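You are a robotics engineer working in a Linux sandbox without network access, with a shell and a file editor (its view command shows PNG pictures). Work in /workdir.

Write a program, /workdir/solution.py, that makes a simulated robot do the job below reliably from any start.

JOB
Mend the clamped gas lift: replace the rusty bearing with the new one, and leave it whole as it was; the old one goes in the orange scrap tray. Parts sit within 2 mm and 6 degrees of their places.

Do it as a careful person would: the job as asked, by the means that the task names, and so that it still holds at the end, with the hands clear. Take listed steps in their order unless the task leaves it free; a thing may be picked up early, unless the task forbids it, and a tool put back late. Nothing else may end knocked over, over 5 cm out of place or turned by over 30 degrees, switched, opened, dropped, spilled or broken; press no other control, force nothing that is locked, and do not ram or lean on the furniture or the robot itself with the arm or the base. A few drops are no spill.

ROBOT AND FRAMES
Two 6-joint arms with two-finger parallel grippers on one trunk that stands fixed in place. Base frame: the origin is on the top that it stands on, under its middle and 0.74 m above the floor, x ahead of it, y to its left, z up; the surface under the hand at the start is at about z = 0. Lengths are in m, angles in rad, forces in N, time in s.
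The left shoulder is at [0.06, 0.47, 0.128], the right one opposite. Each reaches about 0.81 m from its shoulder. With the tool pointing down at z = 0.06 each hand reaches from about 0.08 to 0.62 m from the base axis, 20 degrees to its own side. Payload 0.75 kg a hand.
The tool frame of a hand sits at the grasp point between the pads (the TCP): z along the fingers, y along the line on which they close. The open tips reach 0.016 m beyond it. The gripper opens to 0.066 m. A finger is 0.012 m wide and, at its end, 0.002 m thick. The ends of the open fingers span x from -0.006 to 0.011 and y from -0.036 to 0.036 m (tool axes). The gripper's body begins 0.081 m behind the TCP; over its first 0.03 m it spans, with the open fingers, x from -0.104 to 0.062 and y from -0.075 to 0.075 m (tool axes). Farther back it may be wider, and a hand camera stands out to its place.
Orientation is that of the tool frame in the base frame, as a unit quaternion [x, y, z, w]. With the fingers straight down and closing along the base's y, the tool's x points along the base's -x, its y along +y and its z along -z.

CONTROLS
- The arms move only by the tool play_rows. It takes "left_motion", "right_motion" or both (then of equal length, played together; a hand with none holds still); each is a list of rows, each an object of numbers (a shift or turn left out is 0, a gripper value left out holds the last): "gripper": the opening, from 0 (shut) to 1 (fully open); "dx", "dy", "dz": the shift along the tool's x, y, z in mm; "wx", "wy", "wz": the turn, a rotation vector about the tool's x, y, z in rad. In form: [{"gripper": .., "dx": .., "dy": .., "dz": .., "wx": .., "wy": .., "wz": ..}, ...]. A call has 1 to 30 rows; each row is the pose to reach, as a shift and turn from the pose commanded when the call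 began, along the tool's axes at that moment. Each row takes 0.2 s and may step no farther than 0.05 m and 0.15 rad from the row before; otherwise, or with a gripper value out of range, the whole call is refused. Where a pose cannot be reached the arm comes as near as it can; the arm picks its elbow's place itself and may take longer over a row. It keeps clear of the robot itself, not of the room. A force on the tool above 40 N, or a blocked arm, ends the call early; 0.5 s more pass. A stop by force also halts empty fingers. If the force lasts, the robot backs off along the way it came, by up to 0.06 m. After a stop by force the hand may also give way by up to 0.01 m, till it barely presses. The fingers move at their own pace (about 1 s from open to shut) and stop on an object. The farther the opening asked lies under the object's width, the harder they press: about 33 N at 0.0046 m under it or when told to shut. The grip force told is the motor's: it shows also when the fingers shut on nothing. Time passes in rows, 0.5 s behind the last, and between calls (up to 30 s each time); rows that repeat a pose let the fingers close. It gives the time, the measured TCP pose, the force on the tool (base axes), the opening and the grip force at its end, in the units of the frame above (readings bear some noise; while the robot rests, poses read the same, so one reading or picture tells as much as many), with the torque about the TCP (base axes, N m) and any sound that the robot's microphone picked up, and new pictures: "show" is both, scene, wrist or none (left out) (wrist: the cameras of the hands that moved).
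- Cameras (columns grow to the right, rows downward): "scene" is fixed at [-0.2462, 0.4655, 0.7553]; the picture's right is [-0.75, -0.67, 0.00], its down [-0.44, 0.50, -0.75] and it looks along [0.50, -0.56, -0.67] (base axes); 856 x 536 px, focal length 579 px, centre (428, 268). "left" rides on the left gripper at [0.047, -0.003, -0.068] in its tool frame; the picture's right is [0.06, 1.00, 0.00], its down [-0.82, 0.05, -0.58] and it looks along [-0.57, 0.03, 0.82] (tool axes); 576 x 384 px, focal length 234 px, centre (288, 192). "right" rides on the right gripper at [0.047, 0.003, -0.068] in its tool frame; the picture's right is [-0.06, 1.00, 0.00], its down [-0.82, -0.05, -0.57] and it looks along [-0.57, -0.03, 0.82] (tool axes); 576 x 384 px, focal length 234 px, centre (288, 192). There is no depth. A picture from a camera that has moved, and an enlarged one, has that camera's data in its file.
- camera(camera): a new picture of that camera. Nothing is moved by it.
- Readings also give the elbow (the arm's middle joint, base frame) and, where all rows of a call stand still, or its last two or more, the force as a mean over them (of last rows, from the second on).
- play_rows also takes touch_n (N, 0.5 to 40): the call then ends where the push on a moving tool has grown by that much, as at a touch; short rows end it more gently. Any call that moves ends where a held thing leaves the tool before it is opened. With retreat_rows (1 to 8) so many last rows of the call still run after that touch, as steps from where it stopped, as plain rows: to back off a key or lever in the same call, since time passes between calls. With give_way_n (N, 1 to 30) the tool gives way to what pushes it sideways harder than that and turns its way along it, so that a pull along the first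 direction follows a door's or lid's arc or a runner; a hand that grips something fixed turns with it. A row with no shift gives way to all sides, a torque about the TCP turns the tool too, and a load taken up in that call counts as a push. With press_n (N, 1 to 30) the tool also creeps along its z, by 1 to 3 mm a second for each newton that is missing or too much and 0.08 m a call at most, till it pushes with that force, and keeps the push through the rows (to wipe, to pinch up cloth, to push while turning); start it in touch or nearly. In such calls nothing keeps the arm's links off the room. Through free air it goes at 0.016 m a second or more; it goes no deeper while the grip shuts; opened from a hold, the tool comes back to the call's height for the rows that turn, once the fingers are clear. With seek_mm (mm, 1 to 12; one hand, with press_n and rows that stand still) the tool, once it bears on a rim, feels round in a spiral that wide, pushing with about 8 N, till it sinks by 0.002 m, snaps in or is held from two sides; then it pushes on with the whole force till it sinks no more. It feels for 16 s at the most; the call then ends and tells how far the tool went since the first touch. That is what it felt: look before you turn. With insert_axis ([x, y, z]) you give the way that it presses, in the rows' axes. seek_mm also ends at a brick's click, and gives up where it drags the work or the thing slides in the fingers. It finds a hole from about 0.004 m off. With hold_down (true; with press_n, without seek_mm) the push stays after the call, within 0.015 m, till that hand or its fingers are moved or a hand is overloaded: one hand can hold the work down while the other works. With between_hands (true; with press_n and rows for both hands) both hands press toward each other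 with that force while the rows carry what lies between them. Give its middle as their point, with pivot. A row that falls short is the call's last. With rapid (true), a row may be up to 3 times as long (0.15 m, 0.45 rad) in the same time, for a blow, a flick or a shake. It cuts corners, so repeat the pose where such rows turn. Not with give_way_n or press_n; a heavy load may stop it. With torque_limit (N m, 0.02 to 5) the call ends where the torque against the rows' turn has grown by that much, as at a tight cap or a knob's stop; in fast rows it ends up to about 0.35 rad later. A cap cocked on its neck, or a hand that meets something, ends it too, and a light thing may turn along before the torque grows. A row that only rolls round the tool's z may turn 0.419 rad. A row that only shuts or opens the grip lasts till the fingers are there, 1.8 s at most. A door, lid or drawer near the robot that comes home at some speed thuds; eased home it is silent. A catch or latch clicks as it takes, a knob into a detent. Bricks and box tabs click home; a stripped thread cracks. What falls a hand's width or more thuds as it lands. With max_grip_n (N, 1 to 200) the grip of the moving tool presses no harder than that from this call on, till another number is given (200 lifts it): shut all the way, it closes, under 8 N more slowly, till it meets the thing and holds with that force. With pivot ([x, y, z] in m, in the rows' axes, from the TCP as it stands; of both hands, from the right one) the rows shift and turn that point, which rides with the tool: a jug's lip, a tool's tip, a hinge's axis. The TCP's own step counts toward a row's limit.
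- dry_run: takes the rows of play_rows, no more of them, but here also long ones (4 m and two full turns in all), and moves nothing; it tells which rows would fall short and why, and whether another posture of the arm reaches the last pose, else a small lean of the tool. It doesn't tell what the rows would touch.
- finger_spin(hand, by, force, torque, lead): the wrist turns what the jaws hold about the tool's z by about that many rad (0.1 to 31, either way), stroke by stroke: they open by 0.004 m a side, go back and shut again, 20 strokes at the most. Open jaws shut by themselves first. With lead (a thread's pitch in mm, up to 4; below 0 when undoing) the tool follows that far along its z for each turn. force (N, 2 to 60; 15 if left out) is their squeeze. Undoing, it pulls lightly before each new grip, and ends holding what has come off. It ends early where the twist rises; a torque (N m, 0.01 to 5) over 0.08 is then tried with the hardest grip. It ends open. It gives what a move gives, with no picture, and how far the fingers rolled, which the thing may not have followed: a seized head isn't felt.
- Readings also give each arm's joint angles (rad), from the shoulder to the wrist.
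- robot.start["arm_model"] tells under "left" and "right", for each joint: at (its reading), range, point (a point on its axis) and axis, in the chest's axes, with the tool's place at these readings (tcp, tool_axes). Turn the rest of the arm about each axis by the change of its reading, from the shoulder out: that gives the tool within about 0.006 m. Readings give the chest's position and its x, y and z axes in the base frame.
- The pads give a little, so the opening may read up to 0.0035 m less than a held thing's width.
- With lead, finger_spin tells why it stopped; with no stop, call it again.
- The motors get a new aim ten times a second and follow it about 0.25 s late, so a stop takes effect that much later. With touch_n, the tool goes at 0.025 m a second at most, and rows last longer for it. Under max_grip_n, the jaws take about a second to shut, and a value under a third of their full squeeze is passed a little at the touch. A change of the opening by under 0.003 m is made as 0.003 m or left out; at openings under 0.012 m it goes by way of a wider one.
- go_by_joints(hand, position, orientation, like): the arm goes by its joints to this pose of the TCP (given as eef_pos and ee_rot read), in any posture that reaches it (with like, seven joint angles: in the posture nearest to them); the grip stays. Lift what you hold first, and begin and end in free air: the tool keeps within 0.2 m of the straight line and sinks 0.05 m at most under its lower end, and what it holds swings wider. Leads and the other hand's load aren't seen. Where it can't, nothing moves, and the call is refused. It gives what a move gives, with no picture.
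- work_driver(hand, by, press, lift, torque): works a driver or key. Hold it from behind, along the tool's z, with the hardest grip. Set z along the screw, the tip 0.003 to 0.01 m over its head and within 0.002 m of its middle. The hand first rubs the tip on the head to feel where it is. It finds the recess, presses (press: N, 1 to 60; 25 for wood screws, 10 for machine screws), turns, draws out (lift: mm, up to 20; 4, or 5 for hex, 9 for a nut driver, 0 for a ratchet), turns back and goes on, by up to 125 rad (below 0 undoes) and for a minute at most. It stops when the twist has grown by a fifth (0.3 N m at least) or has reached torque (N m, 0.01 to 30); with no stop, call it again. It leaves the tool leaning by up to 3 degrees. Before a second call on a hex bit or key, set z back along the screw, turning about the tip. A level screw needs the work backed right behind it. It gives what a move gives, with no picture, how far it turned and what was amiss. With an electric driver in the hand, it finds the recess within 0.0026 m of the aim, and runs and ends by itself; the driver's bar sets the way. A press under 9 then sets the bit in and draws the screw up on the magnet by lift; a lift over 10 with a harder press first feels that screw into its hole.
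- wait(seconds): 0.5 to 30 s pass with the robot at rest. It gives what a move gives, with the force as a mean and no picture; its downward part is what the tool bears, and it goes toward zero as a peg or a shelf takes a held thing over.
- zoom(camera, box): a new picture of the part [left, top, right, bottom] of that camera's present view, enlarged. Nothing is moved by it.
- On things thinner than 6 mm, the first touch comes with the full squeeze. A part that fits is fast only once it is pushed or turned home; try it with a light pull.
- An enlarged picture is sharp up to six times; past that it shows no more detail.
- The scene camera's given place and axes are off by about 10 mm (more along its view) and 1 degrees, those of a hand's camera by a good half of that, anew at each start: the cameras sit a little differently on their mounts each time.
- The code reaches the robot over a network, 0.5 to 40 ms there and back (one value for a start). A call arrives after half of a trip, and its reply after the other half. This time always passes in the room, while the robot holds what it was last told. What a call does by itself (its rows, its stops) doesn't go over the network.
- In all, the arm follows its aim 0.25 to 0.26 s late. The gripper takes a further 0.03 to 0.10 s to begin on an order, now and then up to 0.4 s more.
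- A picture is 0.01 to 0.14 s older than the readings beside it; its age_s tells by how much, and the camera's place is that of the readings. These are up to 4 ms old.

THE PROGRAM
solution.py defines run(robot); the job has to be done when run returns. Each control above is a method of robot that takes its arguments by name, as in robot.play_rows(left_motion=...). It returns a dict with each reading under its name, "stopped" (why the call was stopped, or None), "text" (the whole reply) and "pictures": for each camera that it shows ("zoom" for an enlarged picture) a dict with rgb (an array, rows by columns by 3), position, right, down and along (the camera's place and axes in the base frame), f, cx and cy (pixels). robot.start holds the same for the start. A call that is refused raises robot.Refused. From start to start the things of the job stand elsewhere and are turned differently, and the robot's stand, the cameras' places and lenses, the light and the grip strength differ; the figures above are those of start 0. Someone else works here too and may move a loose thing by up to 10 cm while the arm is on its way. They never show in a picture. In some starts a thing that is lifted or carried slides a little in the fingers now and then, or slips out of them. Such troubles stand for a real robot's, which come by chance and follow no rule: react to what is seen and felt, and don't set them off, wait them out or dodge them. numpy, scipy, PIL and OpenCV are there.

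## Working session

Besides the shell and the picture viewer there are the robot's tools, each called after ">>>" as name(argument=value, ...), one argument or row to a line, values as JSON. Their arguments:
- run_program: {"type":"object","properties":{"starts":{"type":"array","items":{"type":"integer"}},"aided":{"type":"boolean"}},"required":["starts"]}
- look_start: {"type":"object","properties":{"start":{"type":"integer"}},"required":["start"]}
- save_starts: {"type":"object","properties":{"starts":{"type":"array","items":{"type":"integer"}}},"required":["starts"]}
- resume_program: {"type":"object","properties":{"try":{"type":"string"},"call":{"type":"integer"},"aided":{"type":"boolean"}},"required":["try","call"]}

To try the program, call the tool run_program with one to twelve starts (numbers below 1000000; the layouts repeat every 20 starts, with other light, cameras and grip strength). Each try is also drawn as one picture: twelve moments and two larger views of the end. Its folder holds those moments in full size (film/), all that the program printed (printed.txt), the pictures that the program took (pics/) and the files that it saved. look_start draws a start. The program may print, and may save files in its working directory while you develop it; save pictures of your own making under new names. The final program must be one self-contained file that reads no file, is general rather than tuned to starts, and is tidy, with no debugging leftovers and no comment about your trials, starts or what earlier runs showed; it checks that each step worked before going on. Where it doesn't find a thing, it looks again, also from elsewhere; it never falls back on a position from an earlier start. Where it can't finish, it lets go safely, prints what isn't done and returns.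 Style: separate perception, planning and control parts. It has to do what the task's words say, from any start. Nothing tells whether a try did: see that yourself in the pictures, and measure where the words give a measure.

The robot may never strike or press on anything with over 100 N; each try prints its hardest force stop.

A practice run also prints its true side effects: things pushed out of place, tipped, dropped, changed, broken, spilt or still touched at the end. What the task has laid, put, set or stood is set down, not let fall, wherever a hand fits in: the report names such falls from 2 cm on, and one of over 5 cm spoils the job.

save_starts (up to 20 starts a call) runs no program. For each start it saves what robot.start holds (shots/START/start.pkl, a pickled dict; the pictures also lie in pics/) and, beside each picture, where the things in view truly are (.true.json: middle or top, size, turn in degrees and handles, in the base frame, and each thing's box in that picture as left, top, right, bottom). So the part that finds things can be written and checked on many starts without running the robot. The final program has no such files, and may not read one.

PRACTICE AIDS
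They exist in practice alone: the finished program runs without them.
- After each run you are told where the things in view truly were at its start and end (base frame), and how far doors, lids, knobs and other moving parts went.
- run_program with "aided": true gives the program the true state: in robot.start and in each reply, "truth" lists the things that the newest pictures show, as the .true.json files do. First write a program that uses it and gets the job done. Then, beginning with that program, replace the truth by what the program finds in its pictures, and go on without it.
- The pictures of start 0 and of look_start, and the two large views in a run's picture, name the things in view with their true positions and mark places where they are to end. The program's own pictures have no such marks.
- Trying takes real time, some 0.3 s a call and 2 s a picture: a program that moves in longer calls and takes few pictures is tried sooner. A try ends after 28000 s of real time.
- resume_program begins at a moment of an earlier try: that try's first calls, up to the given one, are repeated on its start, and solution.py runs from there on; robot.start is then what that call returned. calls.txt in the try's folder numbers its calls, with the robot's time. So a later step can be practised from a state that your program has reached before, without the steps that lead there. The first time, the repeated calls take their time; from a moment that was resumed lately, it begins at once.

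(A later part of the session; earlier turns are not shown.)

```bash
cd /workdir; cat src/10_base* src/20_see*
```

```text
"""Mends a clamped gas lift: takes it apart, swaps the rusty bearing for the new one and builds it up again.

The file has six parts: the things of the job, perception, planning, control, scouting, and the job's steps.
Both hands work leaning forward, so that their cameras look straight down past the pads.
"""
from collections import namedtuple
from contextlib import suppress
from itertools import islice, product

import cv2
import numpy as np
from scipy import ndimage
from scipy.spatial.transform import Rotation

MM = 1e-3
UP = np.array([0.0, 0.0, 1.0])


def turn(vector):
    """The rotation matrix of a rotation vector."""
    return cv2.Rodrigues(np.asarray(vector, float))[0]


def turn_of(matrix):
    """The rotation vector of a rotation matrix."""
    return Rotation.from_matrix(matrix).as_rotvec()


def unit(vectors):
    return vectors / np.linalg.norm(vectors, axis=-1, keepdims=True)


def wrap(angle):
    return (angle + np.pi) % (2 * np.pi) - np.pi


def at_height(point, z):
    return np.array([point[0], point[1], z])


def heading(azimuth):
    return np.array([np.cos(azimuth), np.sin(azimuth), 0.0])


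def apart(a, b):
    """The level distance between points."""
    return np.linalg.norm((np.asarray(a) - b)[..., :2], axis=-1)


class Mishap(Exception):
    """A step went wrong, and may be tried again."""


class Failure(Exception):
    """The job can't go on."""


# ---------------------------------------------------------------------------------------------------------
# The things of the job
# ---------------------------------------------------------------------------------------------------------

class Part:
    """A round part of the lift; its measures are given in mm.

    rims: the outer edges of its top as seen from above, each as radius and depth under the top.
    height, mouth: how far its top lies over its foot, and over where the rod enters it.
    seat: how far its top lies over the rod's tip in the whole lift.
    hold: how far under its top the pads take it.
    flare: how much its radius grows from its rims to its middle.
    sag: how far its weight pulls a hand down.
    doubt: how far off its height may seem in a picture.
    squeeze: the hardest grip that leaves it round, in N.
    underside: the paint round its open end, if it has a right way up."""

    def __init__(self, name, paint, rims, height, mouth, seat, hold, flare=0.0, sag=0, doubt=4.5, squeeze=200,
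                 underside=None):
        self.name, self.paint, self.squeeze, self.underside = name, paint, squeeze, underside
        self.rims = np.array(rims) * MM
        self.radius = self.rims[:, 0].max() + flare * MM
        self.height, self.mouth, self.seat, self.hold = np.array([height, mouth, seat, hold]) * MM
        self.sag, self.doubt = sag * MM, doubt * MM
        self.opening = 2 * self.radius + max(9 * MM, 0.6 * self.radius)
        self.hang = max(self.height - self.hold, 0)


CAP = Part("retaining cap", "red", [(8, 0), (9.5, 1.5)], 16, 16, 8, 11, doubt=2, underside="red")
BRASS = Part("brass washer", "brass", [(11.7, 0), (12, 0.3)], 4, 4, -9, 4)
TUBE = Part("outer tube", "black or sheen", [(23.5, 0.8)], 121, 3, -13, 48, flare=1.5, sag=3, doubt=2,
            underside="white")
RING = Part("cushion ring", "orange", [(12.3, 0), (12.6, 0.3)], 8, 8, -16, 5, squeeze=5)
STEEL = Part("thrust washer", "steel", [(14.2, 0), (14.5, 0.3)], 3, 3, -24, 4.5)
RUSTY = Part("rusty bearing", "rust", [(13, 0)], 6, 5, -28, 4)
NEW = Part("new bearing", "green", [(13, 0)], 6, 5, -28, 4)

COVERS = (CAP, BRASS, TUBE, RING, STEEL)  # what has to come off the rod before the bearing, from the top

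ROD_HEIGHT = 0.207
PLATE_SIZE, PLATE_HEIGHT = (0.12, 0.08), 8 * MM
CLAMP_SIZE, CLAMP_HEIGHT = (0.066, 0.05), 43 * MM
BOARD_SIZE, BOARD_HEIGHT = (0.17, 0.09), 6 * MM
PEGS = np.array([(x, y, 0) for x in (-0.05, 0, 0.05) for y in (-0.025, 0.025)])
TRAY_SIZE, TRAY_HEIGHT, TRAY_FLOOR = (0.13, 0.10), 28 * MM, 4 * MM
LEAFLET_HEIGHT = 0.27
TRUNK = (0, 0, 0.055, 1)  # x, y, radius and top

TABLE_COLOUR = np.array([0.59, 0.65, 0.72])
PAINTS = {  # the ranges of hue, saturation and value, in a light that gives the table its colour
    "red": ((-15, 10), (0.5, 1), (0.2, 9)),
    "orange": ((11, 33), (0.62, 1), (0.25, 9)),
    "rust": ((10, 28), (0.4, 0.8), (0.1, 0.85)),
    "brass": ((33, 56), (0.58, 1), (0.1, 9)),
    "wood": ((24, 50), (0.28, 0.66), (0.25, 9)),
    "green": ((85, 170), (0.18, 1), (0.15, 9)),
    "steel": ((-60, 300), (0, 0.3), (0.1, 9)),
    "black": ((-60, 300), (0, 1), (0, 0.33)),
    "sheen": ((0, 50), (0.04, 0.3), (0, 0.65)),
    "white": ((-30, 90), (0, 0.25), (0.55, 9)),
    "paper": ((-30, 90), (0, 0.25), (0.55, 1.9)),
    "table": ((185, 235), (0.07, 0.45), (0.42, 9)),
}


# ---------------------------------------------------------------------------------------------------------
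# Perception
# ---------------------------------------------------------------------------------------------------------

WORK_MIDDLE, WORK_REACH = np.array([0.3, 0.0, 0.0]), 0.45

Sighting = namedtuple("Sighting", "place axes share")


class View:
    """A picture, with the place and the axes of its camera in the base frame."""

    def __init__(self, picture, gains=None):
        self.rgb = np.asarray(picture["rgb"], np.float32)[..., :3]
        self.focal = float(picture["f"])
        self.middle = np.array([picture["cx"], picture["cy"]], float)
        self.position = np.array(picture["position"], float)
        self.axes = Rotation.from_matrix(
            np.column_stack([picture["right"], picture["down"], picture["along"]])).as_matrix()
        self.gains = self.balance() if gains is None else gains

    def project(self, points):
        local = (np.asarray(points) - self.position) @ self.axes
        return self.middle + self.focal * local[..., :2] / np.maximum(local[..., 2:], 1e-4)

    def on_level(self, points, z):
        """Where the lines of sight to some points meet the height z."""
        rays = points - self.position
        return self.position + rays * (z - self.position[2]) / rays[..., 2:]

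    def shows(self, points, margin=2):
        pixels = self.project(points)
        size = np.array(self.rgb.shape[1::-1])
        return np.all((pixels > margin) & (pixels < size - margin), axis=-1)

    def pixel_size(self, point):
        return float((np.asarray(point) - self.position) @ self.axes[:, 2]) / self.focal

    def sample(self, points, blur=0.0):
        """The colours at a two-dimensional array of points."""
        image = cv2.GaussianBlur(self.rgb, (0, 0), blur) if blur > 0.3 else self.rgb
        pixels = (self.project(points) - 0.5).astype(np.float32)
        return cv2.remap(image, pixels[..., 0], pixels[..., 1], cv2.INTER_LINEAR,
                         borderMode=cv2.BORDER_REPLICATE)

    def balance(self):
        """The gains that give the table, the bluest of the bright surfaces, its own colour."""
        colours = self.rgb[::4, ::4].reshape(-1, 3) + 1
        bright = colours[colours[:, 2] > 0.6 * np.percentile(colours[:, 2], 90)]
        blue = bright[:, 1:].mean(1) / bright[:, 0]
        table = bright[blue > np.percentile(blue, 97) - 0.07]
        return (TABLE_COLOUR / np.median(table, axis=0)).astype(np.float32)

    def painted(self, points, paint):
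        """Which of a two-dimensional array of points show a paint; glare counts as a white of value 2."""
        colours = self.sample(points, 0.7)
        glare = colours.min(-1, keepdims=True) > 230
        tones = cv2.cvtColor(np.where(glare, np.float32(2), colours * self.gains), cv2.COLOR_RGB2HSV)
        tones[..., 0] = (tones[..., 0] + 60) % 360 - 60
        ranges = [np.array(PAINTS[name]).T for name in paint.split(" or ")]
        return np.any([np.all((tones >= low) & (tones <= high), -1) for low, high in ranges], 0) & self.shows(points)


class Outline:
    """Points along an edge, each with the edge's direction and its outward normal."""

    def __init__(self, points, tangents, normals):
        self.points, self.tangents, self.normals = points, tangents, normals

    @staticmethod
    def circle(radius, count=96):
        angles = (np.arange(count) + 0.5) * 2 * np.pi / count
        normals = np.column_stack([np.cos(angles), np.sin(angles), 0 * angles])
        return Outline(radius * normals, np.cross(UP, normals), normals)

    @staticmethod
    def circles(rims):
        return Outline.join([Outline.circle(radius).placed(-below * UP) for radius, below in rims])

    @staticmethod
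    def line(start, end, normal, count):
        points = np.linspace(start, end, count)
        return Outline(points, np.tile(unit(points[-1] - points[0]), (count, 1)),
                       np.tile(np.asarray(normal, float), (count, 1)))

    @staticmethod
    def rectangle(size, corner=4 * MM):
        sides = []
        for across, along in ((0, 1), (1, 0)):
            reach = np.eye(3)[along] * (size[along] / 2 - corner)
            for normal in (np.eye(3)[across], -np.eye(3)[across]):
                middle = normal * size[across] / 2
                sides.append(Outline.line(middle - reach, middle + reach, normal, int(size[along] / (3 * MM))))
        return Outline.join(sides)

    @staticmethod
    def flank(radius, length):
        """A cylinder along z, as it is seen from the side of its x."""
        angles = np.linspace(-0.9, 0.9, 20)
        arc = np.column_stack([np.cos(angles), np.sin(angles), 0 * angles])
        edges = []
        for sign in (-1, 1):
            side = np.array([0, sign, 0])
            edges.append(Outline.line(radius * side - 0.38 * length * UP, radius * side + 0.38 * length * UP, side,
                                      int(16 * length / radius)))
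            edges.append(Outline(radius * arc + sign * length / 2 * UP, np.cross(UP, arc), 0 * arc + sign * UP))
        return Outline.join(edges)

    @staticmethod
    def join(outlines):
        return Outline(*(np.concatenate([getattr(o, name) for o in outlines])
                         for name in ("points", "tangents", "normals")))

    def placed(self, position, axes=np.eye(3)):
        return Outline(position + self.points @ axes.T, self.tangents @ axes.T, self.normals @ axes.T)


def level_grid(middle, half, step):
    offsets = np.arange(-int(half / step), int(half / step) + 1) * step
    x, y = np.meshgrid(offsets, offsets)
    return middle + np.stack([x, y, 0 * x], -1)


def edge_field(view, grid, step, paint=None):
    """How edge-like each grid point is, as the cosine and sine of twice the edge's direction; and its paint."""
    pixel = view.pixel_size(grid[len(grid) // 2, len(grid) // 2])
    image = np.sqrt(view.sample(grid, max(0.8, 0.7 * step / pixel)) + 10)
    dx = cv2.Sobel(image, cv2.CV_32F, 1, 0) / 8
    dy = cv2.Sobel(image, cv2.CV_32F, 0, 1) / 8
    field = np.stack([(dx * dx - dy * dy).sum(-1), 2 * (dx * dy).sum(-1)], -1)
    strength = np.linalg.norm(field, axis=-1, keepdims=True)
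    floor = max(12 * np.percentile(strength, 35), 0.004)
    gain = np.sqrt(strength) / (np.sqrt(strength) + np.sqrt(floor)) / (strength + floor)
    painted = view.painted(grid, paint) if paint else np.zeros(grid.shape[:2])
    return np.dstack([field * gain * view.shows(grid)[..., None], painted]).astype(np.float32)


def edge_scores(field, points, normals, step):
    """How well a field agrees with a level outline that has its paint inside, for its middle at each grid point."""
    half = int(1.03 * np.abs(points[:, :2]).max() / step) + 1
    kernel = np.zeros((2 * half + 1, 2 * half + 1, 3), np.float32)
    nx, ny = normals[:, :2].T
    edge = np.column_stack([nx * nx - ny * ny, 2 * nx * ny, 0 * nx])
    for scale, weights in ((1, edge), (0.97, 0.6 * UP), (1.03, -0.6 * UP)):
        columns, rows = np.round(scale * points[:, :2] / step).astype(int).T + half
        np.add.at(kernel, (rows, columns), weights / len(nx))
    return np.pad(cv2.matchTemplate(field, kernel, cv2.TM_CCORR), half)


def match_outline(view, outline, guess, search, depth, turns, step, paint=None):
    """The place near guess, and the one of some turns, at which an outline agrees best with the picture."""
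    shapes = [view.on_level(outline.placed(guess, axes).points, guess[2]) - guess for axes in turns]
    size = apart(shapes, np.zeros(3)).max()
    count = int(size * depth / (view.position[2] - guess[2]) / step + 0.7)
    grid = level_grid(guess, 1.04 * (size + count * step) + search + 3 * step, step)
    field, near = edge_field(view, grid, step, paint), apart(grid, guess) <= search + step
    best = (-1.0, guess, turns[0])
    for axes, points in zip(turns, shapes):
        for scale in 1 + step / size * np.arange(-count, count + 1):
            scores = edge_scores(field, scale * points, outline.normals @ axes.T, step) * near
            if scores.max() > best[0]:
                seen = grid[np.unravel_index(scores.argmax(), scores.shape)]
                best = (scores.max(), view.position + (seen - view.position) / scale, axes)
    return best[1:]


def trace_edges(view, outline, reach, darker_inside):
    """Looks for the edge near each point of an outline.

    Gives which points have one, and for each the normal of the plane through the camera and that
    edge, and the shift along this normal that brings the point into the plane."""
    step = 0.4 * view.pixel_size(outline.points.mean(0))
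    across = np.arange(-int(reach / step) - 10, int(reach / step) + 11) * step
    lines = outline.points[:, None] + across[:, None] * outline.normals[:, None]
    colours = sum(view.sample(lines + k * step * outline.tangents[:, None]) for k in (-6, -3, 0, 3, 6)) / 5
    slope = ndimage.gaussian_filter1d(colours, 2.5, axis=1, order=1)[:, 9:-9]
    slope = slope.mean(-1) if darker_inside else np.linalg.norm(slope, axis=-1)
    peak = slope[:, 1:-1].argmax(1) + 1
    before, top, after = (slope[np.arange(len(peak)), peak + k] for k in (-1, 0, 1))
    found = (top > 0.5) & (top > before) & (top >= after) & view.shows(outline.points)
    fine = 0.5 * (before - after) / np.minimum(before - 2 * top + after, -1e-6)
    edges = outline.points + (across[9:-9][peak] + step * np.clip(fine, -1, 1))[:, None] * outline.normals
    planes = unit(np.cross(edges - view.position, outline.tangents))
    return found, planes, ((view.position - outline.points) * planes).sum(1)


def robust_solve(rows, values, noise, prior):
    """Solves rows @ x = values, discounting outliers; prior is the expected size of each x."""
    weights = np.ones(len(values))
    for spread in (8, 4, 2, 1, 1, 1):
        normal = rows.T @ (rows * weights[:, None]) + np.diag((noise / np.asarray(prior)) ** 2)
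        x = np.linalg.solve(normal, rows.T @ (weights * values))
        weights = 1 / (1 + ((rows @ x - values) / (spread * noise)) ** 2) ** 2
    return x


def fit_outline(view, outline, place, axes, reaches, shift, tilt, darker_inside=False, layers=1):
    """Moves an outline onto its edges, by about shift and tilt at most; tells the share of it that lies on one.

    Of an outline in several layers, such as the rims of a chamfer, any layer counts. Up to a fifth of it may lie
    outside the picture without loss."""
    start, start_axes = place, axes
    prior = np.concatenate([np.broadcast_to(shift, 3), np.broadcast_to(tilt, 3)])
    noise = 0.7 * view.pixel_size(outline.placed(place, axes).points.mean(0))
    change = np.zeros(6)
    for reach in reaches:
        placed = outline.placed(place, axes)
        found, planes, gaps = trace_edges(view, placed, reach, darker_inside)
        rows = np.hstack([planes, np.cross(placed.points - place, planes)])
        change = robust_solve(rows[found], (gaps + rows @ change)[found], noise, prior)
        place, axes = start + change[:3], turn(change[3:]) @ start_axes
    placed = outline.placed(place, axes)
    found, _, gaps = trace_edges(view, placed, reaches[-1], darker_inside)
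    on_edge = (found & (np.abs(gaps) < 1.5 * noise + 0.1 * MM)).reshape(layers, -1).any(0)
    return Sighting(place, axes, float(on_edge.mean() / max(view.shows(placed.points).mean(), 0.8)))


CLEAR_SHARE, FAIR_SHARE = 0.87, 0.75  # of an outline that lies on edges: beyond doubt, and enough to reach for it

UPRIGHT, UPTURNED = [np.eye(3)], [turn([np.pi, 0, 0])]
LEANING = [turn(np.radians(tilt) * heading(azimuth)) for tilt in (22, 31, 40, 50, 60)
           for azimuth in np.radians(range(0, 360, 20))]
LYING = [turn(np.pi / 2 * heading(azimuth)) for azimuth in np.radians(range(0, 180, 3))]


def tilt_of(axes):
    return np.arccos(np.clip(axes[2, 2], -1, 1))


def turns_like(axes):
    """Which of the four ways of being turned some axes belong to."""
    tilt = np.degrees(tilt_of(axes))
    return UPRIGHT if tilt < 12 else LEANING if tilt < 85 else LYING if tilt < 95 else UPTURNED


def paint_share(view, paint, outlines):
    return view.painted(np.array([outline.points for outline in outlines]), paint).mean()


def rings(face, inner, outer):
    return [Outline.circle(radius, 48).placed(face.place, face.axes) for radius in np.linspace(inner, outer, 5)]


def shades(view, face, inner, outer):
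    """The brightness round a face, between two radii."""
    return view.sample(np.array([ring.points for ring in rings(face, inner, outer)])).mean((0, 2)) + 15


def is_mistaken(view, part, face, turns):
    """Whether a face is the wrong end of a part, or that of the other part of much the same size and colour.

    An open end is dark in its middle; the rusty bearing has a row of balls, and the cushion ring has none."""
    radius = part.radius if turns is UPTURNED else part.rims[0, 0]
    if part.underside:
        middle, border = (shades(view, face, a * radius, b * radius).mean() for a, b in ((0.25, 0.4), (0.82, 0.92)))
        return (middle < 0.7 * border) != (turns is UPTURNED)
    waves = np.abs(np.fft.rfft(shades(view, face, 0.6 * radius, 0.76 * radius)))
    ripple = 2 * waves[6:11].max() / waves[0]
    return ripple < 0.03 if part is RUSTY else ripple > 0.09 and part is RING


def find_face(view, part, guess, search, depth, turns):
    """A part's upper face: it has the part's paint, and a clear rim or another paint round it. Or None."""
    rims, paint = ([(part.radius, 0)], part.underside) if turns is UPTURNED else (part.rims, part.paint)
    outline, radius = Outline.circles(rims), rims[0][0]
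    step = max(1.3 * view.pixel_size(guess), 0.16 * MM)
    top, axes = match_outline(view, outline, guess, search, depth, turns, step, paint)
    seen = fit_outline(view, outline, top, axes, (2 * step, 1.5 * step, 1.5 * step), (MM, MM, 0.3 * depth),
                       0.1 if turns is LEANING else 1e-6, layers=len(rims))
    inside = paint_share(view, paint, rings(seen, 0.5 * radius, 0.92 * radius))
    outside = paint_share(view, paint, rings(seen, 1.15 * part.radius, 1.4 * part.radius))
    if part is STEEL:  # its grey is much like the table's
        least_paint, least_rim = 0.8, 0.6 if turns is UPRIGHT else 0.8
    else:
        least_paint, least_rim = 0.35, 0.7 if outside > 0.5 * inside else 0.58
    return None if inside < least_paint or seen.share < least_rim or is_mistaken(view, part, seen, turns) else seen


def find_flank(view, part, guess, search, depth):
    """The highest point over the middle of a part that lies on its side. Or None."""
    middle = guess - part.radius * UP
    sides = [(axes[:, 2], unit(np.cross(axes[:, 2], view.position - middle))) for axes in LYING]
    turns = [np.column_stack([np.cross(side, axis), side, axis]) for axis, side in sides]
    outline = Outline.flank(part.radius, part.height)
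    step = max(1.3 * view.pixel_size(middle), part.height / 80, 0.16 * MM)
    middle, axes = match_outline(view, outline, middle, search, depth, turns, step, part.paint)
    seen = fit_outline(view, outline, middle, axes, (3 * step, 2 * step, 1.5 * step), (MM, MM, 0.3 * depth),
                       (1e-6, 1e-6, 0.1))
    inner = Outline.flank(0.7 * part.radius, 0.6 * part.height).placed(seen.place, seen.axes)
    if seen.share < 0.6 or paint_share(view, part.paint, [inner]) < 0.5:
        return None
    return seen._replace(place=seen.place + part.radius * UP)


def clearest(sightings):
    return max(filter(None, sightings), key=lambda sighting: sighting.share, default=None)


def find_part(view, part, guess, search, depth, turns=UPRIGHT):
    """A part's top within search of guess and within depth of its height, turned in about one of these ways.

    Its shadow can make a flat part seem to lean, so it counts as flat wherever that fits clearly."""
    if turns is LYING:
        return find_flank(view, part, guess, search, depth)
    flat = find_face(view, part, guess, search, depth, UPRIGHT) if turns is LEANING else None
    if flat and flat.share > CLEAR_SHARE:
        return flat
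    return clearest([flat, find_face(view, part, guess, search, depth, turns)])


def shows_washer_under(view, part, top):
    """Whether a thrust washer hangs under a narrower part: its rim then shows round some of the part's."""
    middles = level_grid(top - part.height * UP, 1.3 * MM, 0.15 * MM).reshape(-1, 1, 3)
    inside, outside = (middles + Outline.circle(STEEL.radius + shift).points for shift in (-0.2 * MM, 0.25 * MM))
    clear = apart(view.on_level(inside, top[2]), top) > part.radius + 0.25 * MM
    edge = np.linalg.norm(view.sample(inside) - view.sample(outside), axis=-1) > 25
    return np.mean(clear & edge & view.painted(inside, STEEL.paint), axis=1).max() > 0.36


def find_rectangle(view, guess, size, search, yaws):
    """The middle and the axes of a nearly level rectangle near guess."""
    outline = Outline.rectangle(size)
    middle, axes = match_outline(view, outline, guess, search, 8 * MM, [turn(yaw * UP) for yaw in yaws], 1.5 * MM)
    return fit_outline(view, outline, middle, axes, (5 * MM, 3 * MM, 2 * MM, 1.5 * MM, 1.2 * MM), 0.01, 0.05)


def find_patch(view, paint, near, within, area, gap=0.0):
    """The patch of a paint, at the height of near, that comes closest to an area; None if none is like it.

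    Pieces within gap of each other are one. Its axes follow its longer side; its share tells how close it comes."""
    step = np.sqrt(area) / 30
    grid = level_grid(near, within, step)
    mask = cv2.morphologyEx(view.painted(grid, paint).astype(np.uint8), cv2.MORPH_OPEN, np.ones((3, 3)))
    mask = cv2.morphologyEx(mask, cv2.MORPH_CLOSE, np.ones((5 + 2 * int(gap / step / 2),) * 2))
    patches = []
    for contour in cv2.findContours(mask, cv2.RETR_EXTERNAL, cv2.CHAIN_APPROX_NONE)[0]:
        ratio = max(cv2.contourArea(cv2.convexHull(contour)), 1) * step ** 2 / area
        middle, (length, width), yaw = cv2.minAreaRect(contour)
        patches.append(Sighting(grid[0, 0] + step * np.append(middle, 0),
                                turn(np.radians(yaw + 90 * (width > length)) * UP), min(ratio, 1 / ratio)))
    return clearest(patch for patch in patches if patch.share > 0.45)


def find_board(view, near=WORK_MIDDLE, within=WORK_REACH):
    return find_patch(view, "wood", at_height(near, BOARD_HEIGHT), within, np.prod(BOARD_SIZE))


def find_tray(view, near=WORK_MIDDLE, within=WORK_REACH, gap=0.0):
    return find_patch(view, "orange", at_height(near, 0.8 * TRAY_HEIGHT), within, np.prod(TRAY_SIZE), gap)


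def find_lift(view):
    """The tip of the whole lift's rod, from the red cap on the black tube; None if the view doesn't show them."""
    grid = level_grid(WORK_MIDDLE + ROD_HEIGHT * UP, WORK_REACH, 3 * MM)
    across = 0.7 * TUBE.radius * unit(np.cross(grid - view.position + 1e-6, UP))
    tube = np.mean([view.painted(grid - below * UP + side * across, "black")
                    for below in (0.03, 0.06, 0.09, 0.12) for side in (-1, 1)], axis=0)
    scores = ndimage.uniform_filter(view.painted(grid, CAP.paint) * tube, 6)
    best = np.unravel_index(scores.argmax(), scores.shape)
    return Sighting(grid[best], np.eye(3), scores[best]) if scores[best] > 0.35 else None


def leaflet_mask(grid, paper, bare):
    """Which grid points show the leaflet or what is drawn on it, from those that show paper and bare table."""
    step = apart(grid[0, 0], grid[0, 1])
    paper = (paper & ~bare & (grid[..., 0] > 0.2)).astype(np.uint8)
    for operation, size in ((cv2.MORPH_CLOSE, 5 * MM), (cv2.MORPH_OPEN, 25 * MM), (cv2.MORPH_CLOSE, 0.08)):
        paper = cv2.morphologyEx(paper, operation, np.ones((1 + 2 * round(size / step / 2),) * 2))
    for contour in cv2.findContours(paper, cv2.RETR_EXTERNAL, cv2.CHAIN_APPROX_NONE)[0]:
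        cv2.fillConvexPoly(paper, cv2.convexHull(contour), 1)
    return (paper > 0) & (ndimage.uniform_filter(bare.astype(float), int(0.05 / step)) < 0.4)


def spot_part(view, part, near, within):
    """The places in a wide view where a part may be, the likeliest and nearest first; not those on the leaflet.

    A thin part that stands on its edge shows as no more than a speck on the bare table."""
    step = max(view.pixel_size(near), MM)
    grid, size = level_grid(near, within + 1.1 * part.radius, step), int(1.6 * part.radius / step)
    rim = Outline.circle(part.rims[-1, 0])
    edges = edge_scores(edge_field(view, grid, step), rim.points, rim.normals, step)
    painted = view.painted(grid, part.paint) | view.painted(grid, part.underside or part.paint)
    paint = ndimage.uniform_filter(painted.astype(float), size)
    paint *= (paint > 0.15) * (edges > 0.36 if part is STEEL else 1)
    bare = view.painted(grid, "table")
    inner, outer = (ndimage.uniform_filter(1.0 - bare, width) for width in (size, 2 * size))
    paint += 0.5 * np.clip(inner - 2 * outer, 0, 0.3) * (inner > 3 * outer)
    scores = (edges + 0.1) * (paint + 0.05) * (paint > 0.015) * ~leaflet_mask(grid, view.painted(grid, "paper"), bare)
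    peaks = (scores == ndimage.maximum_filter(scores, int(2 * part.radius / step))) & (scores > 0.03)
    places = grid[peaks]
    return places[np.argsort(apart(places, near) - 0.3 * scores[peaks])][:8]


def map_table(views, step=5 * MM):
    """A grid over the table with a mask of where it is bare, and points on the leaflet, which leans away."""
    grid = level_grid(WORK_MIDDLE, 0.7, step)
    paper, bare = (np.any([view.painted(grid, paint) for view in views], axis=0) for paint in ("white", "table"))
    paper = leaflet_mask(grid, paper, bare)
    sheet = grid + np.minimum(2.2 * step * paper.cumsum(1), LEAFLET_HEIGHT)[..., None] * UP
    return (grid, ndimage.median_filter(bare, 3)), sheet[::3, ::3][paper[::3, ::3]]


FINGER_CORNER = np.array([-5 * MM, 0.0, 16 * MM])
FINGER_TIP_WIDTH = 10 * MM
PAD_THICKNESS = 0.5 * MM
FINGER_UNDERSIDE = unit(np.array([-0.165, 0.0, -1.0]))


def finger_outline(opening):
    """The tip edge and the lower edge of both pads, in the tool frame."""
    edges = []
    for side in (-1, 1):
        corner = FINGER_CORNER + [0, side * (opening / 2 + PAD_THICKNESS), 0]
        tip = np.array([FINGER_TIP_WIDTH, 0, 0])
        edges.append(Outline.line(corner + 0.1 * tip, corner + 0.9 * tip, [0, -side, 0], 20))
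        edges.append(Outline.line(corner + 2 * MM * FINGER_UNDERSIDE, corner + 26 * MM * FINGER_UNDERSIDE,
                                  [0, -side, 0], 24))
    return Outline.join(edges)


def find_fingers(view, tcp, axes, opening):
    """The tool's place and axes as the picture shows them."""
    fingers = finger_outline(opening)
    outline = fingers.placed(tcp, axes)
    across, along = np.arange(-20, 21, 1.6) * MM, np.arange(-40, 41, 2) * MM
    shifts = np.stack(np.meshgrid(across, across, along), -1).reshape(-1, 3) @ view.axes.T
    points, normals = outline.points[::3], outline.normals[::3]
    inside, outside = (view.sample(shifts[:, None] + points + k * 1.2 * MM * normals, 2).mean(-1) for k in (-1, 1))
    contrast = np.clip((outside - inside) / (outside + inside + 1), 0, 0.4).mean(1)
    return fit_outline(view, fingers, tcp + shifts[contrast.argmax()], axes,
                       (2.5 * MM, 1.5 * MM, MM, 0.6 * MM), 0.02, 0.003, darker_inside=True)
```

```bash
cd /workdir; cat src/30_plan* src/40_arm*
```

```text
# ---------------------------------------------------------------------------------------------------------
# Planning
# ---------------------------------------------------------------------------------------------------------

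PITCH = np.radians(30)        # of the fingers from the upright
FLAT_PITCH = np.radians(40)   # reaches farther, and keeps the camera off what stands ahead
BACK_PITCH = np.radians(-35)  # with which a toppled part is set down; the tube needs more
TUBE_PITCH = np.radians(-50)
LEAST_SWING = np.radians(20)  # between hand and arm, seen from above: the wrist's roll ends short of none
CRUISE = 0.25                 # the height at which hands and loads pass over the lift
TUCK = 0.3                    # the distance from the shoulder at which a hand swings round it
NEAREST_BERTH = 0.28          # from the shoulder
REACH = 0.65                  # from the shoulder
FULL_OPENING = 66 * MM
LIMB_RADIUS = 0.04


def ahead(axes):
    """The level direction in which the fingers lean."""
    return unit(np.cross(UP, axes[:, 1]))


def pitch_of(axes):
    return np.arctan2(axes[:, 2] @ ahead(axes), -axes[2, 2])


def tool_axes(azimuth, pitch=PITCH):
    """Fingers pointing down and leaning toward azimuth, the camera on top."""
    z = np.sin(pitch) * heading(azimuth) - np.cos(pitch) * UP
    x = np.cos(pitch) * heading(azimuth) + np.sin(pitch) * UP
    return np.column_stack([x, np.cross(z, x), z])


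class Chain:
    """The kinematics of one arm, from the model that the robot tells."""

    def __init__(self, side, model, chest):
        self.side = side
        self.used = [i for i, axis in enumerate(model["axis"]) if np.linalg.norm(axis) > 0.5]
        self.at = np.array(model["at"])[self.used]
        self.limits = np.array(model["range"])[self.used]
        self.points = np.array(model["point"])[self.used] + chest
        self.directions = unit(np.array(model["axis"])[self.used])
        self.tcp = np.array(model["tcp"]) + chest
        self.axes = Rotation.from_matrix(np.array(model["tool_axes"]).T).as_matrix()
        self.shoulder = self.points[0]
        self.inward = -np.sign(self.shoulder[1])
        self.lean = Lean(self)

    def forward(self, angles):
        """The TCP, the tool's axes, the Jacobian and the joints' places."""
        rotation, shift, points, directions = np.eye(3), np.zeros(3), [], []
        for point, direction, angle in zip(self.points, self.directions, angles - self.at):
            points.append(rotation @ point + shift)
            directions.append(rotation @ direction)
            step = turn(direction * angle)
            shift = shift + rotation @ (point - step @ point)
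            rotation = rotation @ step
        tcp = rotation @ self.tcp + shift
        points, directions = np.array(points), np.array(directions)
        return tcp, rotation @ self.axes, np.vstack([np.cross(directions, tcp - points).T, directions.T]), points

    def inverse(self, tcp, axes, seed):
        """The joint angles near seed for a pose, and by how much they miss it."""
        angles, weights = np.array(seed, float), np.array([1, 1, 1, 0.2, 0.2, 0.2])
        for _ in range(60):
            now, now_axes, jacobian, _ = self.forward(angles)
            miss = weights * np.concatenate([tcp - now, turn_of(axes @ now_axes.T)])
            if np.linalg.norm(miss) < 2e-6:
                break
            jacobian = jacobian * weights[:, None]
            step = np.linalg.solve(jacobian.T @ jacobian + 1e-5 * np.eye(6), jacobian.T @ miss)
            angles = np.clip(angles + step * min(1, 0.3 / np.abs(step).max()), *self.limits.T)
        return angles, float(np.linalg.norm(miss))

    def azimuth(self, point):
        return float(np.arctan2(point[1] - self.shoulder[1], point[0] - self.shoulder[0]))

    def swing(self, point, axes):
        """The angle from the arm to the hand, seen from above."""
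        return wrap(self.azimuth(self.shoulder + ahead(axes)) - self.azimuth(point))

    def stance(self, point, pitch=PITCH):
        """The usual axes of the tool at a point."""
        return tool_axes(self.azimuth(point) + self.inward * LEAST_SWING, pitch)

    def rod_stance(self, tip):
        return self.stance(tip, FLAT_PITCH if self.side == "left" else PITCH)

    def polar(self, point, axes):
        return np.array([apart(point, self.shoulder), self.azimuth(point), point[2], self.swing(point, axes),
                         pitch_of(axes)])

    def pose(self, distance, azimuth, z, swing, pitch=PITCH):
        return at_height(self.shoulder + distance * heading(azimuth), z), tool_axes(azimuth + swing, pitch)

    def tucked(self, azimuth, z=CRUISE):
        """A pose with the arm drawn in, turned by azimuth from straight ahead toward the other arm."""
        return self.pose(TUCK, self.inward * azimuth, z, self.inward * LEAST_SWING)

    def posture(self, tcp, axes):
        """The joint angles for a pose, with the elbow up and the wrist bent down."""
        swing = self.inward * self.swing(tcp, axes)
        seed = [self.inward * self.azimuth(tcp), 0.2, 1.2, 0.2 * np.sign(swing), 1.1, wrap(np.pi - swing)]
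        return self.inverse(tcp, axes, seed)[0]

    def reaches(self, point, axes):
        """Whether a pose lies well within the joints' ranges and away from the stretched wrist."""
        tcp = point - axes @ FINGER_CORNER
        angles = self.posture(tcp, axes)
        angles, miss = self.inverse(tcp, self.lean.skew(angles).T @ axes, angles)
        return miss < 1e-4 and np.abs(self.limits.T - angles).min() > 0.06 and angles[4] > 0.2

    def slack(self, angles):
        """How far each joint sags behind its command, and how far friction holds it back."""
        joints = self.forward(angles)[3]
        shoulder = 0.0015 + 0.084 * apart(joints[4], joints[0]) ** 2
        return (np.array([0, -shoulder, -0.008, 0.0023 * np.sign(angles[3]), -0.0015, 0]),
                np.array([0.0022, 0.0035 + 0.52 * shoulder, 0.0088, 0.0035, 0.0045, 0.002]))

    def route(self, start, goal):
        """Poses from one polar pose to another: up first, and round the shoulder with the arm drawn in.

        To swing to the arm's other side, the hand rolls round the long way. Corners beyond reach are cut."""
        if start[3] * goal[3] < 0:
            before, after = (np.array([TUCK, start[1], goal[2], np.sign(end[3]) * LEAST_SWING, PITCH])
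                             for end in (start, goal))
            roll = np.linspace(self.posture(*self.pose(*before)), self.posture(*self.pose(*after)), 45)
            return self.route(start, before) + [self.forward(angles)[:2] for angles in roll] + self.route(after, goal)
        corners = [start, np.array([*start[:2], goal[2], start[3], max(start[4], PITCH)])]
        if abs(goal[1] - start[1]) > 0.5:
            corners += [np.array([TUCK, end[1], goal[2], end[3], PITCH]) for end in (start, goal)]
        corners.append(goal)
        poses = []
        for a, b in zip(corners, corners[1:]):
            change = b - a
            length = np.linalg.norm(change[:3] * [1, max(a[0], b[0]), 1])
            count = int(max(length / 0.03, abs(change[1] + change[3]) / 0.12, abs(change[4]) / 0.06)) + 1
            poses += [self.pose(*(a + change * k / count)) for k in range(1, count + 1)]
        return [pose for pose in poses[:-1] if self.reaches(*pose)] + poses[-1:]


class Lean:
    """How far a tool truly leans from its reading in any posture, as follows from the postures that were measured.

    The lean is taken to come from an offset in each joint and in the tool's mount, and a little from elsewhere."""

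    def __init__(self, chain):
        self.chain, self.measured, self.weights = chain, [], []

    def sources(self, angles):
        _, axes, jacobian, _ = self.chain.forward(angles)
        return angles, np.hstack([jacobian[3:5], 0.5 * axes[:2]])

    @staticmethod
    def likeness(a, b):
        return a[1] @ b[1].T + 0.1 * np.exp(-2 * np.sum((a[0] - b[0]) ** 2)) * np.eye(2)

    def learn(self, angles, skew):
        self.measured = [(sources, lean) for sources, lean in self.measured
                         if np.linalg.norm(sources[0] - angles) > 0.3]
        self.measured.append((self.sources(angles), turn_of(skew)[:2]))
        sources, leans = zip(*self.measured)
        gram = np.block([[self.likeness(a, b) for b in sources] for a in sources])
        self.weights = np.linalg.solve(gram + 0.002 * np.eye(len(gram)), np.concatenate(leans)).reshape(-1, 2)

    def skew(self, angles):
        """The rotation from the tool's axes as read to its true ones."""
        here, lean = self.sources(angles), np.zeros(3)
        for (sources, _), weight in zip(self.measured, self.weights):
            lean[:2] += self.likeness(here, sources) @ weight
        return turn(lean)


def hand_points(opening):
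    """Points on the fingers, and on the gripper's body and the camera, in the tool frame."""
    fingers = [FINGER_CORNER + [x, side * (opening / 2 + y), -back]
               for back in np.array([0, 6, 12, 20, 32, 50]) * MM for side in (-1, 1)
               for x in np.linspace(-0.165 * back, FINGER_TIP_WIDTH + 0.3 * back, 3)
               for y in (0, 2 * MM + 0.3 * back)]
    rail = [(x * (0.033 - 0.2 * abs(y)), y, -0.075) for x in (-1, 0, 1) for y in np.linspace(-0.075, 0.075, 9)]
    housing = [(x, y, -0.095) for x in np.linspace(-0.104, -0.04, 5) for y in np.linspace(-0.03, 0.03, 5)]
    camera = [(x, y, -0.06) for x in (0.04, 0.065) for y in (-0.012, 0.012)]
    return np.array(fingers), np.array(rail + housing + camera)


def clearance(points, obstacles):
    """The least gap between some points and some obstacles, which are upright cylinders: x, y, radius and top."""
    beside = apart(points[:, None], obstacles[:, :3]) - obstacles[:, 2]
    return np.maximum(beside, points[:, 2:] - obstacles[:, 3]).min(initial=1)


def room(chain, point, axes, opening, obstacles):
    """The room round the fingers, and round the rest of the hand and the forearm: none at 0, enough from 1."""
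    fingers, body = (point + (points - FINGER_CORNER) @ axes.T for points in hand_points(opening))
    wrist = point - np.linspace(0.13, 0.22, 5)[:, None] * axes[:, 2]
    forearm = wrist[-1] + np.linspace(0, 0.14, 7)[:, None] * (0.35 * UP - heading(chain.azimuth(wrist[-1])))
    limb = clearance(np.vstack([wrist, forearm]), obstacles) - LIMB_RADIUS
    return clearance(fingers, obstacles) / (5 * MM), min(clearance(body, obstacles), limb) / (20 * MM)


def rank_stances(chain, point, opening, obstacles, shunned, normal):
    """The axes with which a hand can work at a point, each after its cost, the best first.

    The best ones are unlike the shunned ones, and close along the level line of a face with the given normal."""
    stances = []
    for swing, side, pitch in product(np.arange(LEAST_SWING, 2.1, np.radians(5)), (1, -1), (PITCH, FLAT_PITCH)):
        axes = tool_axes(chain.azimuth(point) + side * chain.inward * swing, pitch)
        fingers, body = room(chain, point, axes, opening, obstacles)
        if body > -0.25 and chain.reaches(point, axes) and chain.reaches(at_height(point, CRUISE), axes):
            crowding = max(1 - fingers, 0) + 2 * max(1 - body, 0) + 6 * max(0.3 - body, 0)
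            awkwardness = 0.15 * swing + 0.1 * (side < 0) + 0.8 * (pitch != PITCH)
            tried = sum(axes[:, 1] @ other[:, 1] > np.cos(0.25) for other in shunned)
            stances.append((crowding + awkwardness + 0.5 * tried + 2 * abs(normal @ axes[:, 1]), axes))
    return sorted(stances, key=lambda stance: stance[0])


class Bench:
    """What is known of the table and of the things on it."""

    def __init__(self):
        self.tips, self.levels = {}, {}  # the rod's tip and the table's height, as each side's hand measures them
        self.stack = {part: part.seat for part in COVERS + (RUSTY,)}  # what is on the rod, and how far over its tip
        self.loose = {}  # the tops of the parts that are off the rod
        self.plate = self.board = self.tray = self.table = None
        self.leaflet = np.zeros((0, 3))

    def seated(self, part):
        return self.stack.get(part) == part.seat

    def note_on_rod(self, side, part, top):
        """Notes how high a part is on the rod: in its seat, unless its top is clearly seen elsewhere."""
        height = top[2] - self.tips[side][2]
        self.stack[part] = part.seat if abs(height - part.seat) < part.doubt else height
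        self.loose.pop(part, None)

    def obstacles(self, side, but=None):
        """What stands on the table, as upright cylinders: x, y, radius and top."""
        tip, level = self.tips.get(side, self.tips["left"]), self.levels.get(side, 0)
        rows = [TRUNK, (*tip[:2], 0.026 if TUBE in self.stack else 0.015, level + ROD_HEIGHT + CAP.seat)]
        rows += [(*peg[:2], radius * MM, self.board.place[2] + top * MM) for radius, top in ((7, 12), (3, 20))
                 for peg in self.board.place + PEGS @ self.board.axes.T]
        rows += [(*top[:2], part.radius, top[2]) for part, top in self.loose.items() if part is not but]
        rows += [(*point[:2], 0.01, point[2]) for point in self.leaflet]
        boxes = [(tip, self.plate.axes, PLATE_SIZE, PLATE_HEIGHT), (tip, self.plate.axes, CLAMP_SIZE, CLAMP_HEIGHT)]
        if self.tray:
            boxes.append((self.tray.place, self.tray.axes, TRAY_SIZE, TRAY_HEIGHT))
        for middle, axes, size, height in boxes:
            edge = Outline.rectangle(size, 0).placed(middle, axes).points[::2]
            rows += [(*point[:2], 2 * MM, level + height) for point in edge]
        return np.array(rows)

    def berths(self, part, chains, pitch):
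        """Spots of bare table where a part can wait with room for the hands of some arms, the best first.

        The parts wait in the open before a shoulder, far from the table's edges; the tall tube beyond the others."""
        (grid, bare), obstacles = self.table, self.obstacles(chains[0].side, part)
        distance, azimuth = (0.35, 0.03) if part is not TUBE else (0.48, 0.13) if pitch == PITCH else (0.33, 0.25)
        wish = chains[0].shoulder + distance * heading(chains[0].inward * azimuth)
        caution = 1.3 if len(chains) == 1 else 0.6
        free = ndimage.distance_transform_edt(np.pad(bare, 1))[1:-1, 1:-1] * apart(grid[0, 0], grid[0, 1])
        spots = grid[::2, ::2][free[::2, ::2] > max(part.radius, part.height / 2) + 0.014 * caution]
        for chain in chains:
            spots = spots[(apart(spots, chain.shoulder) > NEAREST_BERTH) & (apart(spots, chain.shoulder) < REACH)]
        gaps = (apart(spots[:, None], obstacles[:, :3]) - obstacles[:, 2]).min(1)
        spots = spots[gaps > part.radius + 0.023 * caution]
        stages = {(CRUISE, PITCH), (part.hang + 0.035, pitch), (part.hang, pitch), (part.hang, PITCH)}
        for spot in spots[np.argsort(apart(spots, wish))]:
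            near = obstacles[apart(obstacles[:, :3], spot) < 0.3]
            poses = [(chain, at_height(spot, z), chain.stance(spot, each)) for chain in chains for z, each in stages]
            if (all(min(room(*pose, part.opening, near)) > caution for pose in poses)
                    and all(chain.reaches(point, axes) for chain, point, axes in poses)):
                yield at_height(spot, self.levels[chains[0].side])

    def lookout(self, chain, place):
        """The pose at the cruising height that comes nearest over a place with room for the hand."""
        azimuth = chain.inward * np.clip(chain.inward * chain.azimuth(place), -0.8, 1.7)
        for distance in np.linspace(np.clip(apart(place, chain.shoulder), NEAREST_BERTH, REACH), NEAREST_BERTH, 10):
            pose = chain.pose(distance, azimuth, CRUISE, chain.inward * LEAST_SWING)
            if chain.reaches(*pose) and min(room(chain, *pose, FULL_OPENING, self.obstacles(chain.side))) > 1:
                break
        return pose

    def haunts(self, chain, part):
        """The places round which an arm looks for a loose part, from where it was last outward."""
        last = self.loose.get(part, self.tips[chain.side])
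        places = [chain.pose(distance, chain.inward * azimuth, 0, 0)[0] for distance, azimuth in
                  ((TUCK, -0.5), (0.5, 0), (TUCK, 0.3), (TUCK, 1), (0.5, 0.7), (0.5, 1.3), (TUCK, 1.7))]
        return [last] + sorted(places, key=lambda place: apart(place, last))


# ---------------------------------------------------------------------------------------------------------
# Control
# ---------------------------------------------------------------------------------------------------------

TOUCH_FORCE = 13  # what the joints' friction alone doesn't show
PRESS_FORCE = 28  # drives the cap home


class Arm:
    """One arm. Its poses are those of the point between the lowest corners of the two pads."""

    def __init__(self, robot, side):
        self.robot, self.side = robot, side
        self.chain = Chain(side, robot.start["arm_model"][side], np.array(robot.start["chest position"]))
        self.lean = self.chain.lean
        self.bias = np.zeros(3)
        self.load, self.hang, self.width = None, 0.0, 0.0  # the held part, its reach under the pads and its width
        self.partner, self.parked = None, True
        self.gains, self.heard = None, ""
        self.take(robot.start)
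        self.commanded = self.tcp, self.read_axes
        view = View(robot.start["pictures"][side])
        self.told_mount = self.read_axes.T @ (view.position - self.tcp), self.read_axes.T @ view.axes
        self.mount = self.told_mount

    def take(self, reply):
        self.tcp = np.array(reply[self.side + "_eef_pos"])
        self.read_axes = Rotation.from_quat(reply[self.side + "_ee_rot"]).as_matrix()
        self.angles = np.array(reply[self.side + "_joint angles"])[self.chain.used]
        self.opening = reply[self.side + "_grip_width"]
        self.push = reply[self.side + "_ft_force"][2]
        self.heard += reply.get("heard") or ""

    @property
    def axes(self):
        return self.lean.skew(self.angles) @ self.read_axes

    @property
    def point(self):
        return self.tcp + self.axes @ FINGER_CORNER

    @property
    def eye(self):
        return self.tcp + self.axes @ self.mount[0]

    def look(self, middle=None, half=None):
        """A view from the hand, of everything or of what lies within half of middle, with the camera's true pose."""
        if middle is None:
            view = View(self.robot.camera(camera=self.side)["pictures"][self.side], self.gains)
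        else:
            reply = self.robot.zoom(camera=self.side, box=self.box(middle, half))
            view = View(reply["pictures"]["zoom"], self.gains)
        self.read_axes = view.axes @ self.told_mount[1].T
        self.tcp = view.position - self.read_axes @ self.told_mount[0]
        view.position, view.axes = self.eye, self.axes @ self.mount[1]
        return view

    def box(self, middle, half):
        told = self.robot.start["pictures"][self.side]
        local = (self.axes.T @ (middle - self.tcp) - self.mount[0]) @ self.mount[1]
        size, depth = np.array(told["rgb"].shape[1::-1], float), max(local[2], 0.02)
        reach = size / 2 * np.clip(2 * told["f"] * half / depth / size[1], 1 / 6, 1)
        pixel = np.clip(np.array([told["cx"], told["cy"]]) + told["f"] * local[:2] / depth, reach, size - reach)
        return np.concatenate([pixel - reach, pixel + reach]).tolist()

    def calibrate(self):
        """Measures the camera's colour cast on the table, and its place on the hand against the fingers."""
        self.gains = self.look().balance()
        for half in (0.07, 0.042):
            view = self.look(self.point, half)
            fingers = find_fingers(view, self.tcp, self.axes, self.opening)
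            if fingers.share < 0.6:
                return False
            self.mount = fingers.axes.T @ (view.position - fingers.place), fingers.axes.T @ view.axes
        return True

    def level(self, up, point):
        """Learns that what seems to be the direction up is upright; gives where a point seen just now then is."""
        change = turn(np.cross(up, UP))
        self.lean.learn(self.angles, change @ self.lean.skew(self.angles))
        return self.tcp + change @ (point - self.tcp)

    def rows(self, poses):
        tcp, axes = self.commanded
        return [dict(zip(("dx", "dy", "dz", "wx", "wy", "wz"),
                         np.concatenate([axes.T @ (p - tcp) / MM, turn_of(axes.T @ a)]).tolist())) for p, a in poses]

    def play(self, poses, opening=None, **options):
        """Sends poses of the TCP as rows."""
        rows = self.rows(poses)
        if opening is not None:
            rows = [dict(row, gripper=float(np.clip(opening / FULL_OPENING, 0, 1))) for row in rows]
        reply = self.robot.play_rows(**{self.side + "_motion": rows}, **options)
        self.take(reply)
        self.commanded = poses[-1]
        trouble = reply["stopped"] or next((name for name in reply if "out of reach" in name), None)
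        if self.load and self.opening < self.width - 7 * MM or "left the tool" in (trouble or ""):
            self.load, trouble = None, "it has slipped out of the fingers"
        if trouble:
            self.commanded = self.tcp, self.read_axes
            self.swing_to(self.point, self.axes, self.angles)
            raise Mishap(trouble)

    def command(self, point, axes, angles, friction=0.0, lead=1.0):
        """The pose to ask for, so that the soft joints come to a pose; and their angles there."""
        tcp, read_axes = point - axes @ FINGER_CORNER, self.lean.skew(angles).T @ axes
        goal, _ = self.chain.inverse(tcp, read_axes, angles)
        sag, drag = self.chain.slack(goal)
        extra = self.chain.forward(goal)[2] @ (sag + lead * drag * np.clip((goal - angles) * friction, -1, 1))
        weight = self.load.sag * UP if self.load else 0
        return (tcp + self.bias + weight + extra[:3], turn(extra[3:]) @ read_axes), goal

    def swing_to(self, point, axes, angles):
        """Goes to a pose by the joints, through free air, and into the posture nearest to some angles."""
        (tcp, read_axes), angles = self.command(point, axes, angles)
        like = np.zeros(7)
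        like[self.chain.used] = angles
        try:
            self.take(self.robot.go_by_joints(hand=self.side, position=tcp.tolist(), like=like.tolist(),
                                              orientation=Rotation.from_matrix(read_axes).as_quat().tolist()))
        except self.robot.Refused as refusal:
            raise Mishap(str(refusal)) from refusal
        self.commanded = tcp, read_axes

    def follow(self, path, opening=None, lead=1.0):
        """Goes through poses, leading each joint by its friction while it moves."""
        angles, _ = self.chain.inverse(self.tcp, self.read_axes, self.angles)
        poses = [self.commanded]
        for point, axes in path:
            pose, angles = self.command(point, axes, angles, len(path) / 0.0012, lead)
            poses += self.steps(poses[-1], pose)
        poses += [poses[-1], self.command(*path[-1], angles)[0]]
        for first in range(1, len(poses), 30):
            self.play(poses[first:first + 30], opening)

    @staticmethod
    def steps(start, end, shift=0.045, angle=0.14):
        """Poses that lead from one pose to another in steps no longer than shift and angle."""
        rotation = turn_of(end[1] @ start[1].T)
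        count = int(max(np.linalg.norm(end[0] - start[0]) / shift, np.linalg.norm(rotation) / angle)) + 1
        return [(start[0] + (end[0] - start[0]) * k, turn(rotation * k) @ start[1])
                for k in np.arange(1, count + 1) / count]

    def move(self, point, axes, step=0.025, opening=None, lead=1.0):
        """Goes straight to a pose."""
        self.follow(self.steps((self.point, self.axes), (point, axes), step, 0.1), opening, lead)

    def settle(self, point, axes, level=0.8 * MM, height=MM, step=0.015, opening=None):
        """Goes to a pose and corrects until it is within level and height of it, more gently after an overshoot."""
        lead = 1.0
        for _ in range(8):
            before = point - self.point
            self.move(point, axes, step, opening, lead)
            miss = point - self.point
            if self.push > 1.5 * TOUCH_FORCE and miss[2] < 0:
                raise Mishap("something is in the way")
            if miss @ before < -0.5 * before @ before:
                lead *= 0.75
            else:
                self.bias += np.clip(0.7 * miss - 0.35 * np.clip(miss, -1.5 * MM, 1.5 * MM), -3 * MM, 3 * MM)
                self.bias = np.clip(self.bias, -12 * MM, 12 * MM)
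            if np.hypot(*miss[:2]) < level and abs(miss[2]) < height:
                break
        if np.linalg.norm(miss) > max(4 * MM, 2 * height):
            raise Mishap("the hand doesn't get to its place")

    def sink(self, point, axes, stride, lag=4.5 * MM, force=TOUCH_FORCE):
        """Goes down to a point, stride by stride; tells whether it got there, held up by less than lag and force."""
        for z in np.append(np.arange(self.point[2] - stride, point[2] + MM, -stride), point[2]):
            self.move(at_height(point, z), axes, step=max(stride / 5, 1.5 * MM))
            if self.point[2] - z > lag + (self.load.sag if self.load else 0) or self.push > force:
                return False
            self.bias += 0.4 * np.clip(at_height(point - self.point, 0), -MM, MM)
        return True

    def can_reach(self, point, axes):
        """Whether the robot lets the hand come down to a pose, with some room to spare toward the shoulder."""
        point = point - 0.015 * heading(self.chain.azimuth(point)) - 8 * MM * UP
        poses = [self.command(p, axes, self.chain.posture(p, axes))[0] for p in (point + 0.1 * UP, point)]
        text = self.robot.dry_run(**{self.side + "_motion": self.rows(poses)})["text"]
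        must_roll = self.chain.swing(point, axes) * self.chain.swing(self.point, self.axes) < 0
        return "fall short" not in text or (must_roll and "another posture" in text)

    def fly(self, point, axes, opening=None):
        """Goes to the cruising height over a point."""
        height = CRUISE + (max(self.hang - 0.02, 0) if self.load else 0)
        goal = self.chain.polar(at_height(point, height), axes)
        self.follow(self.chain.route(self.chain.polar(self.point, self.axes), goal), opening)

    def park(self):
        """Withdraws to the arm's own side."""
        if not self.parked:
            self.fly(*self.chain.tucked(0))
            self.parked = True

    def travel(self, point, axes, opening=None):
        """Goes to the cruising height over a point, once the other arm is out of the way."""
        self.partner.park()
        self.parked = False
        self.fly(point, axes, opening)

    def best_stance(self, point, opening, obstacles, shunned=(), normal=UP):
        """The cost of the best way for the hand to work at a point, and its axes; these are None if there is none."""
        stances = rank_stances(self.chain, point, opening, obstacles, shunned, normal)
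        return next(((cost, axes) for cost, axes in stances if self.can_reach(point, axes)), (np.inf, None))

    def grip(self, part):
        self.play([self.commanded] * 4, 0, max_grip_n=part.squeeze)
        self.load, self.hang, self.width = part, part.hang, self.opening

    def release(self, opening):
        """Stops pushing and opens the fingers where they are."""
        self.load = None
        self.play([self.commanded] * 2, opening)
        self.move(self.point, self.axes)
```

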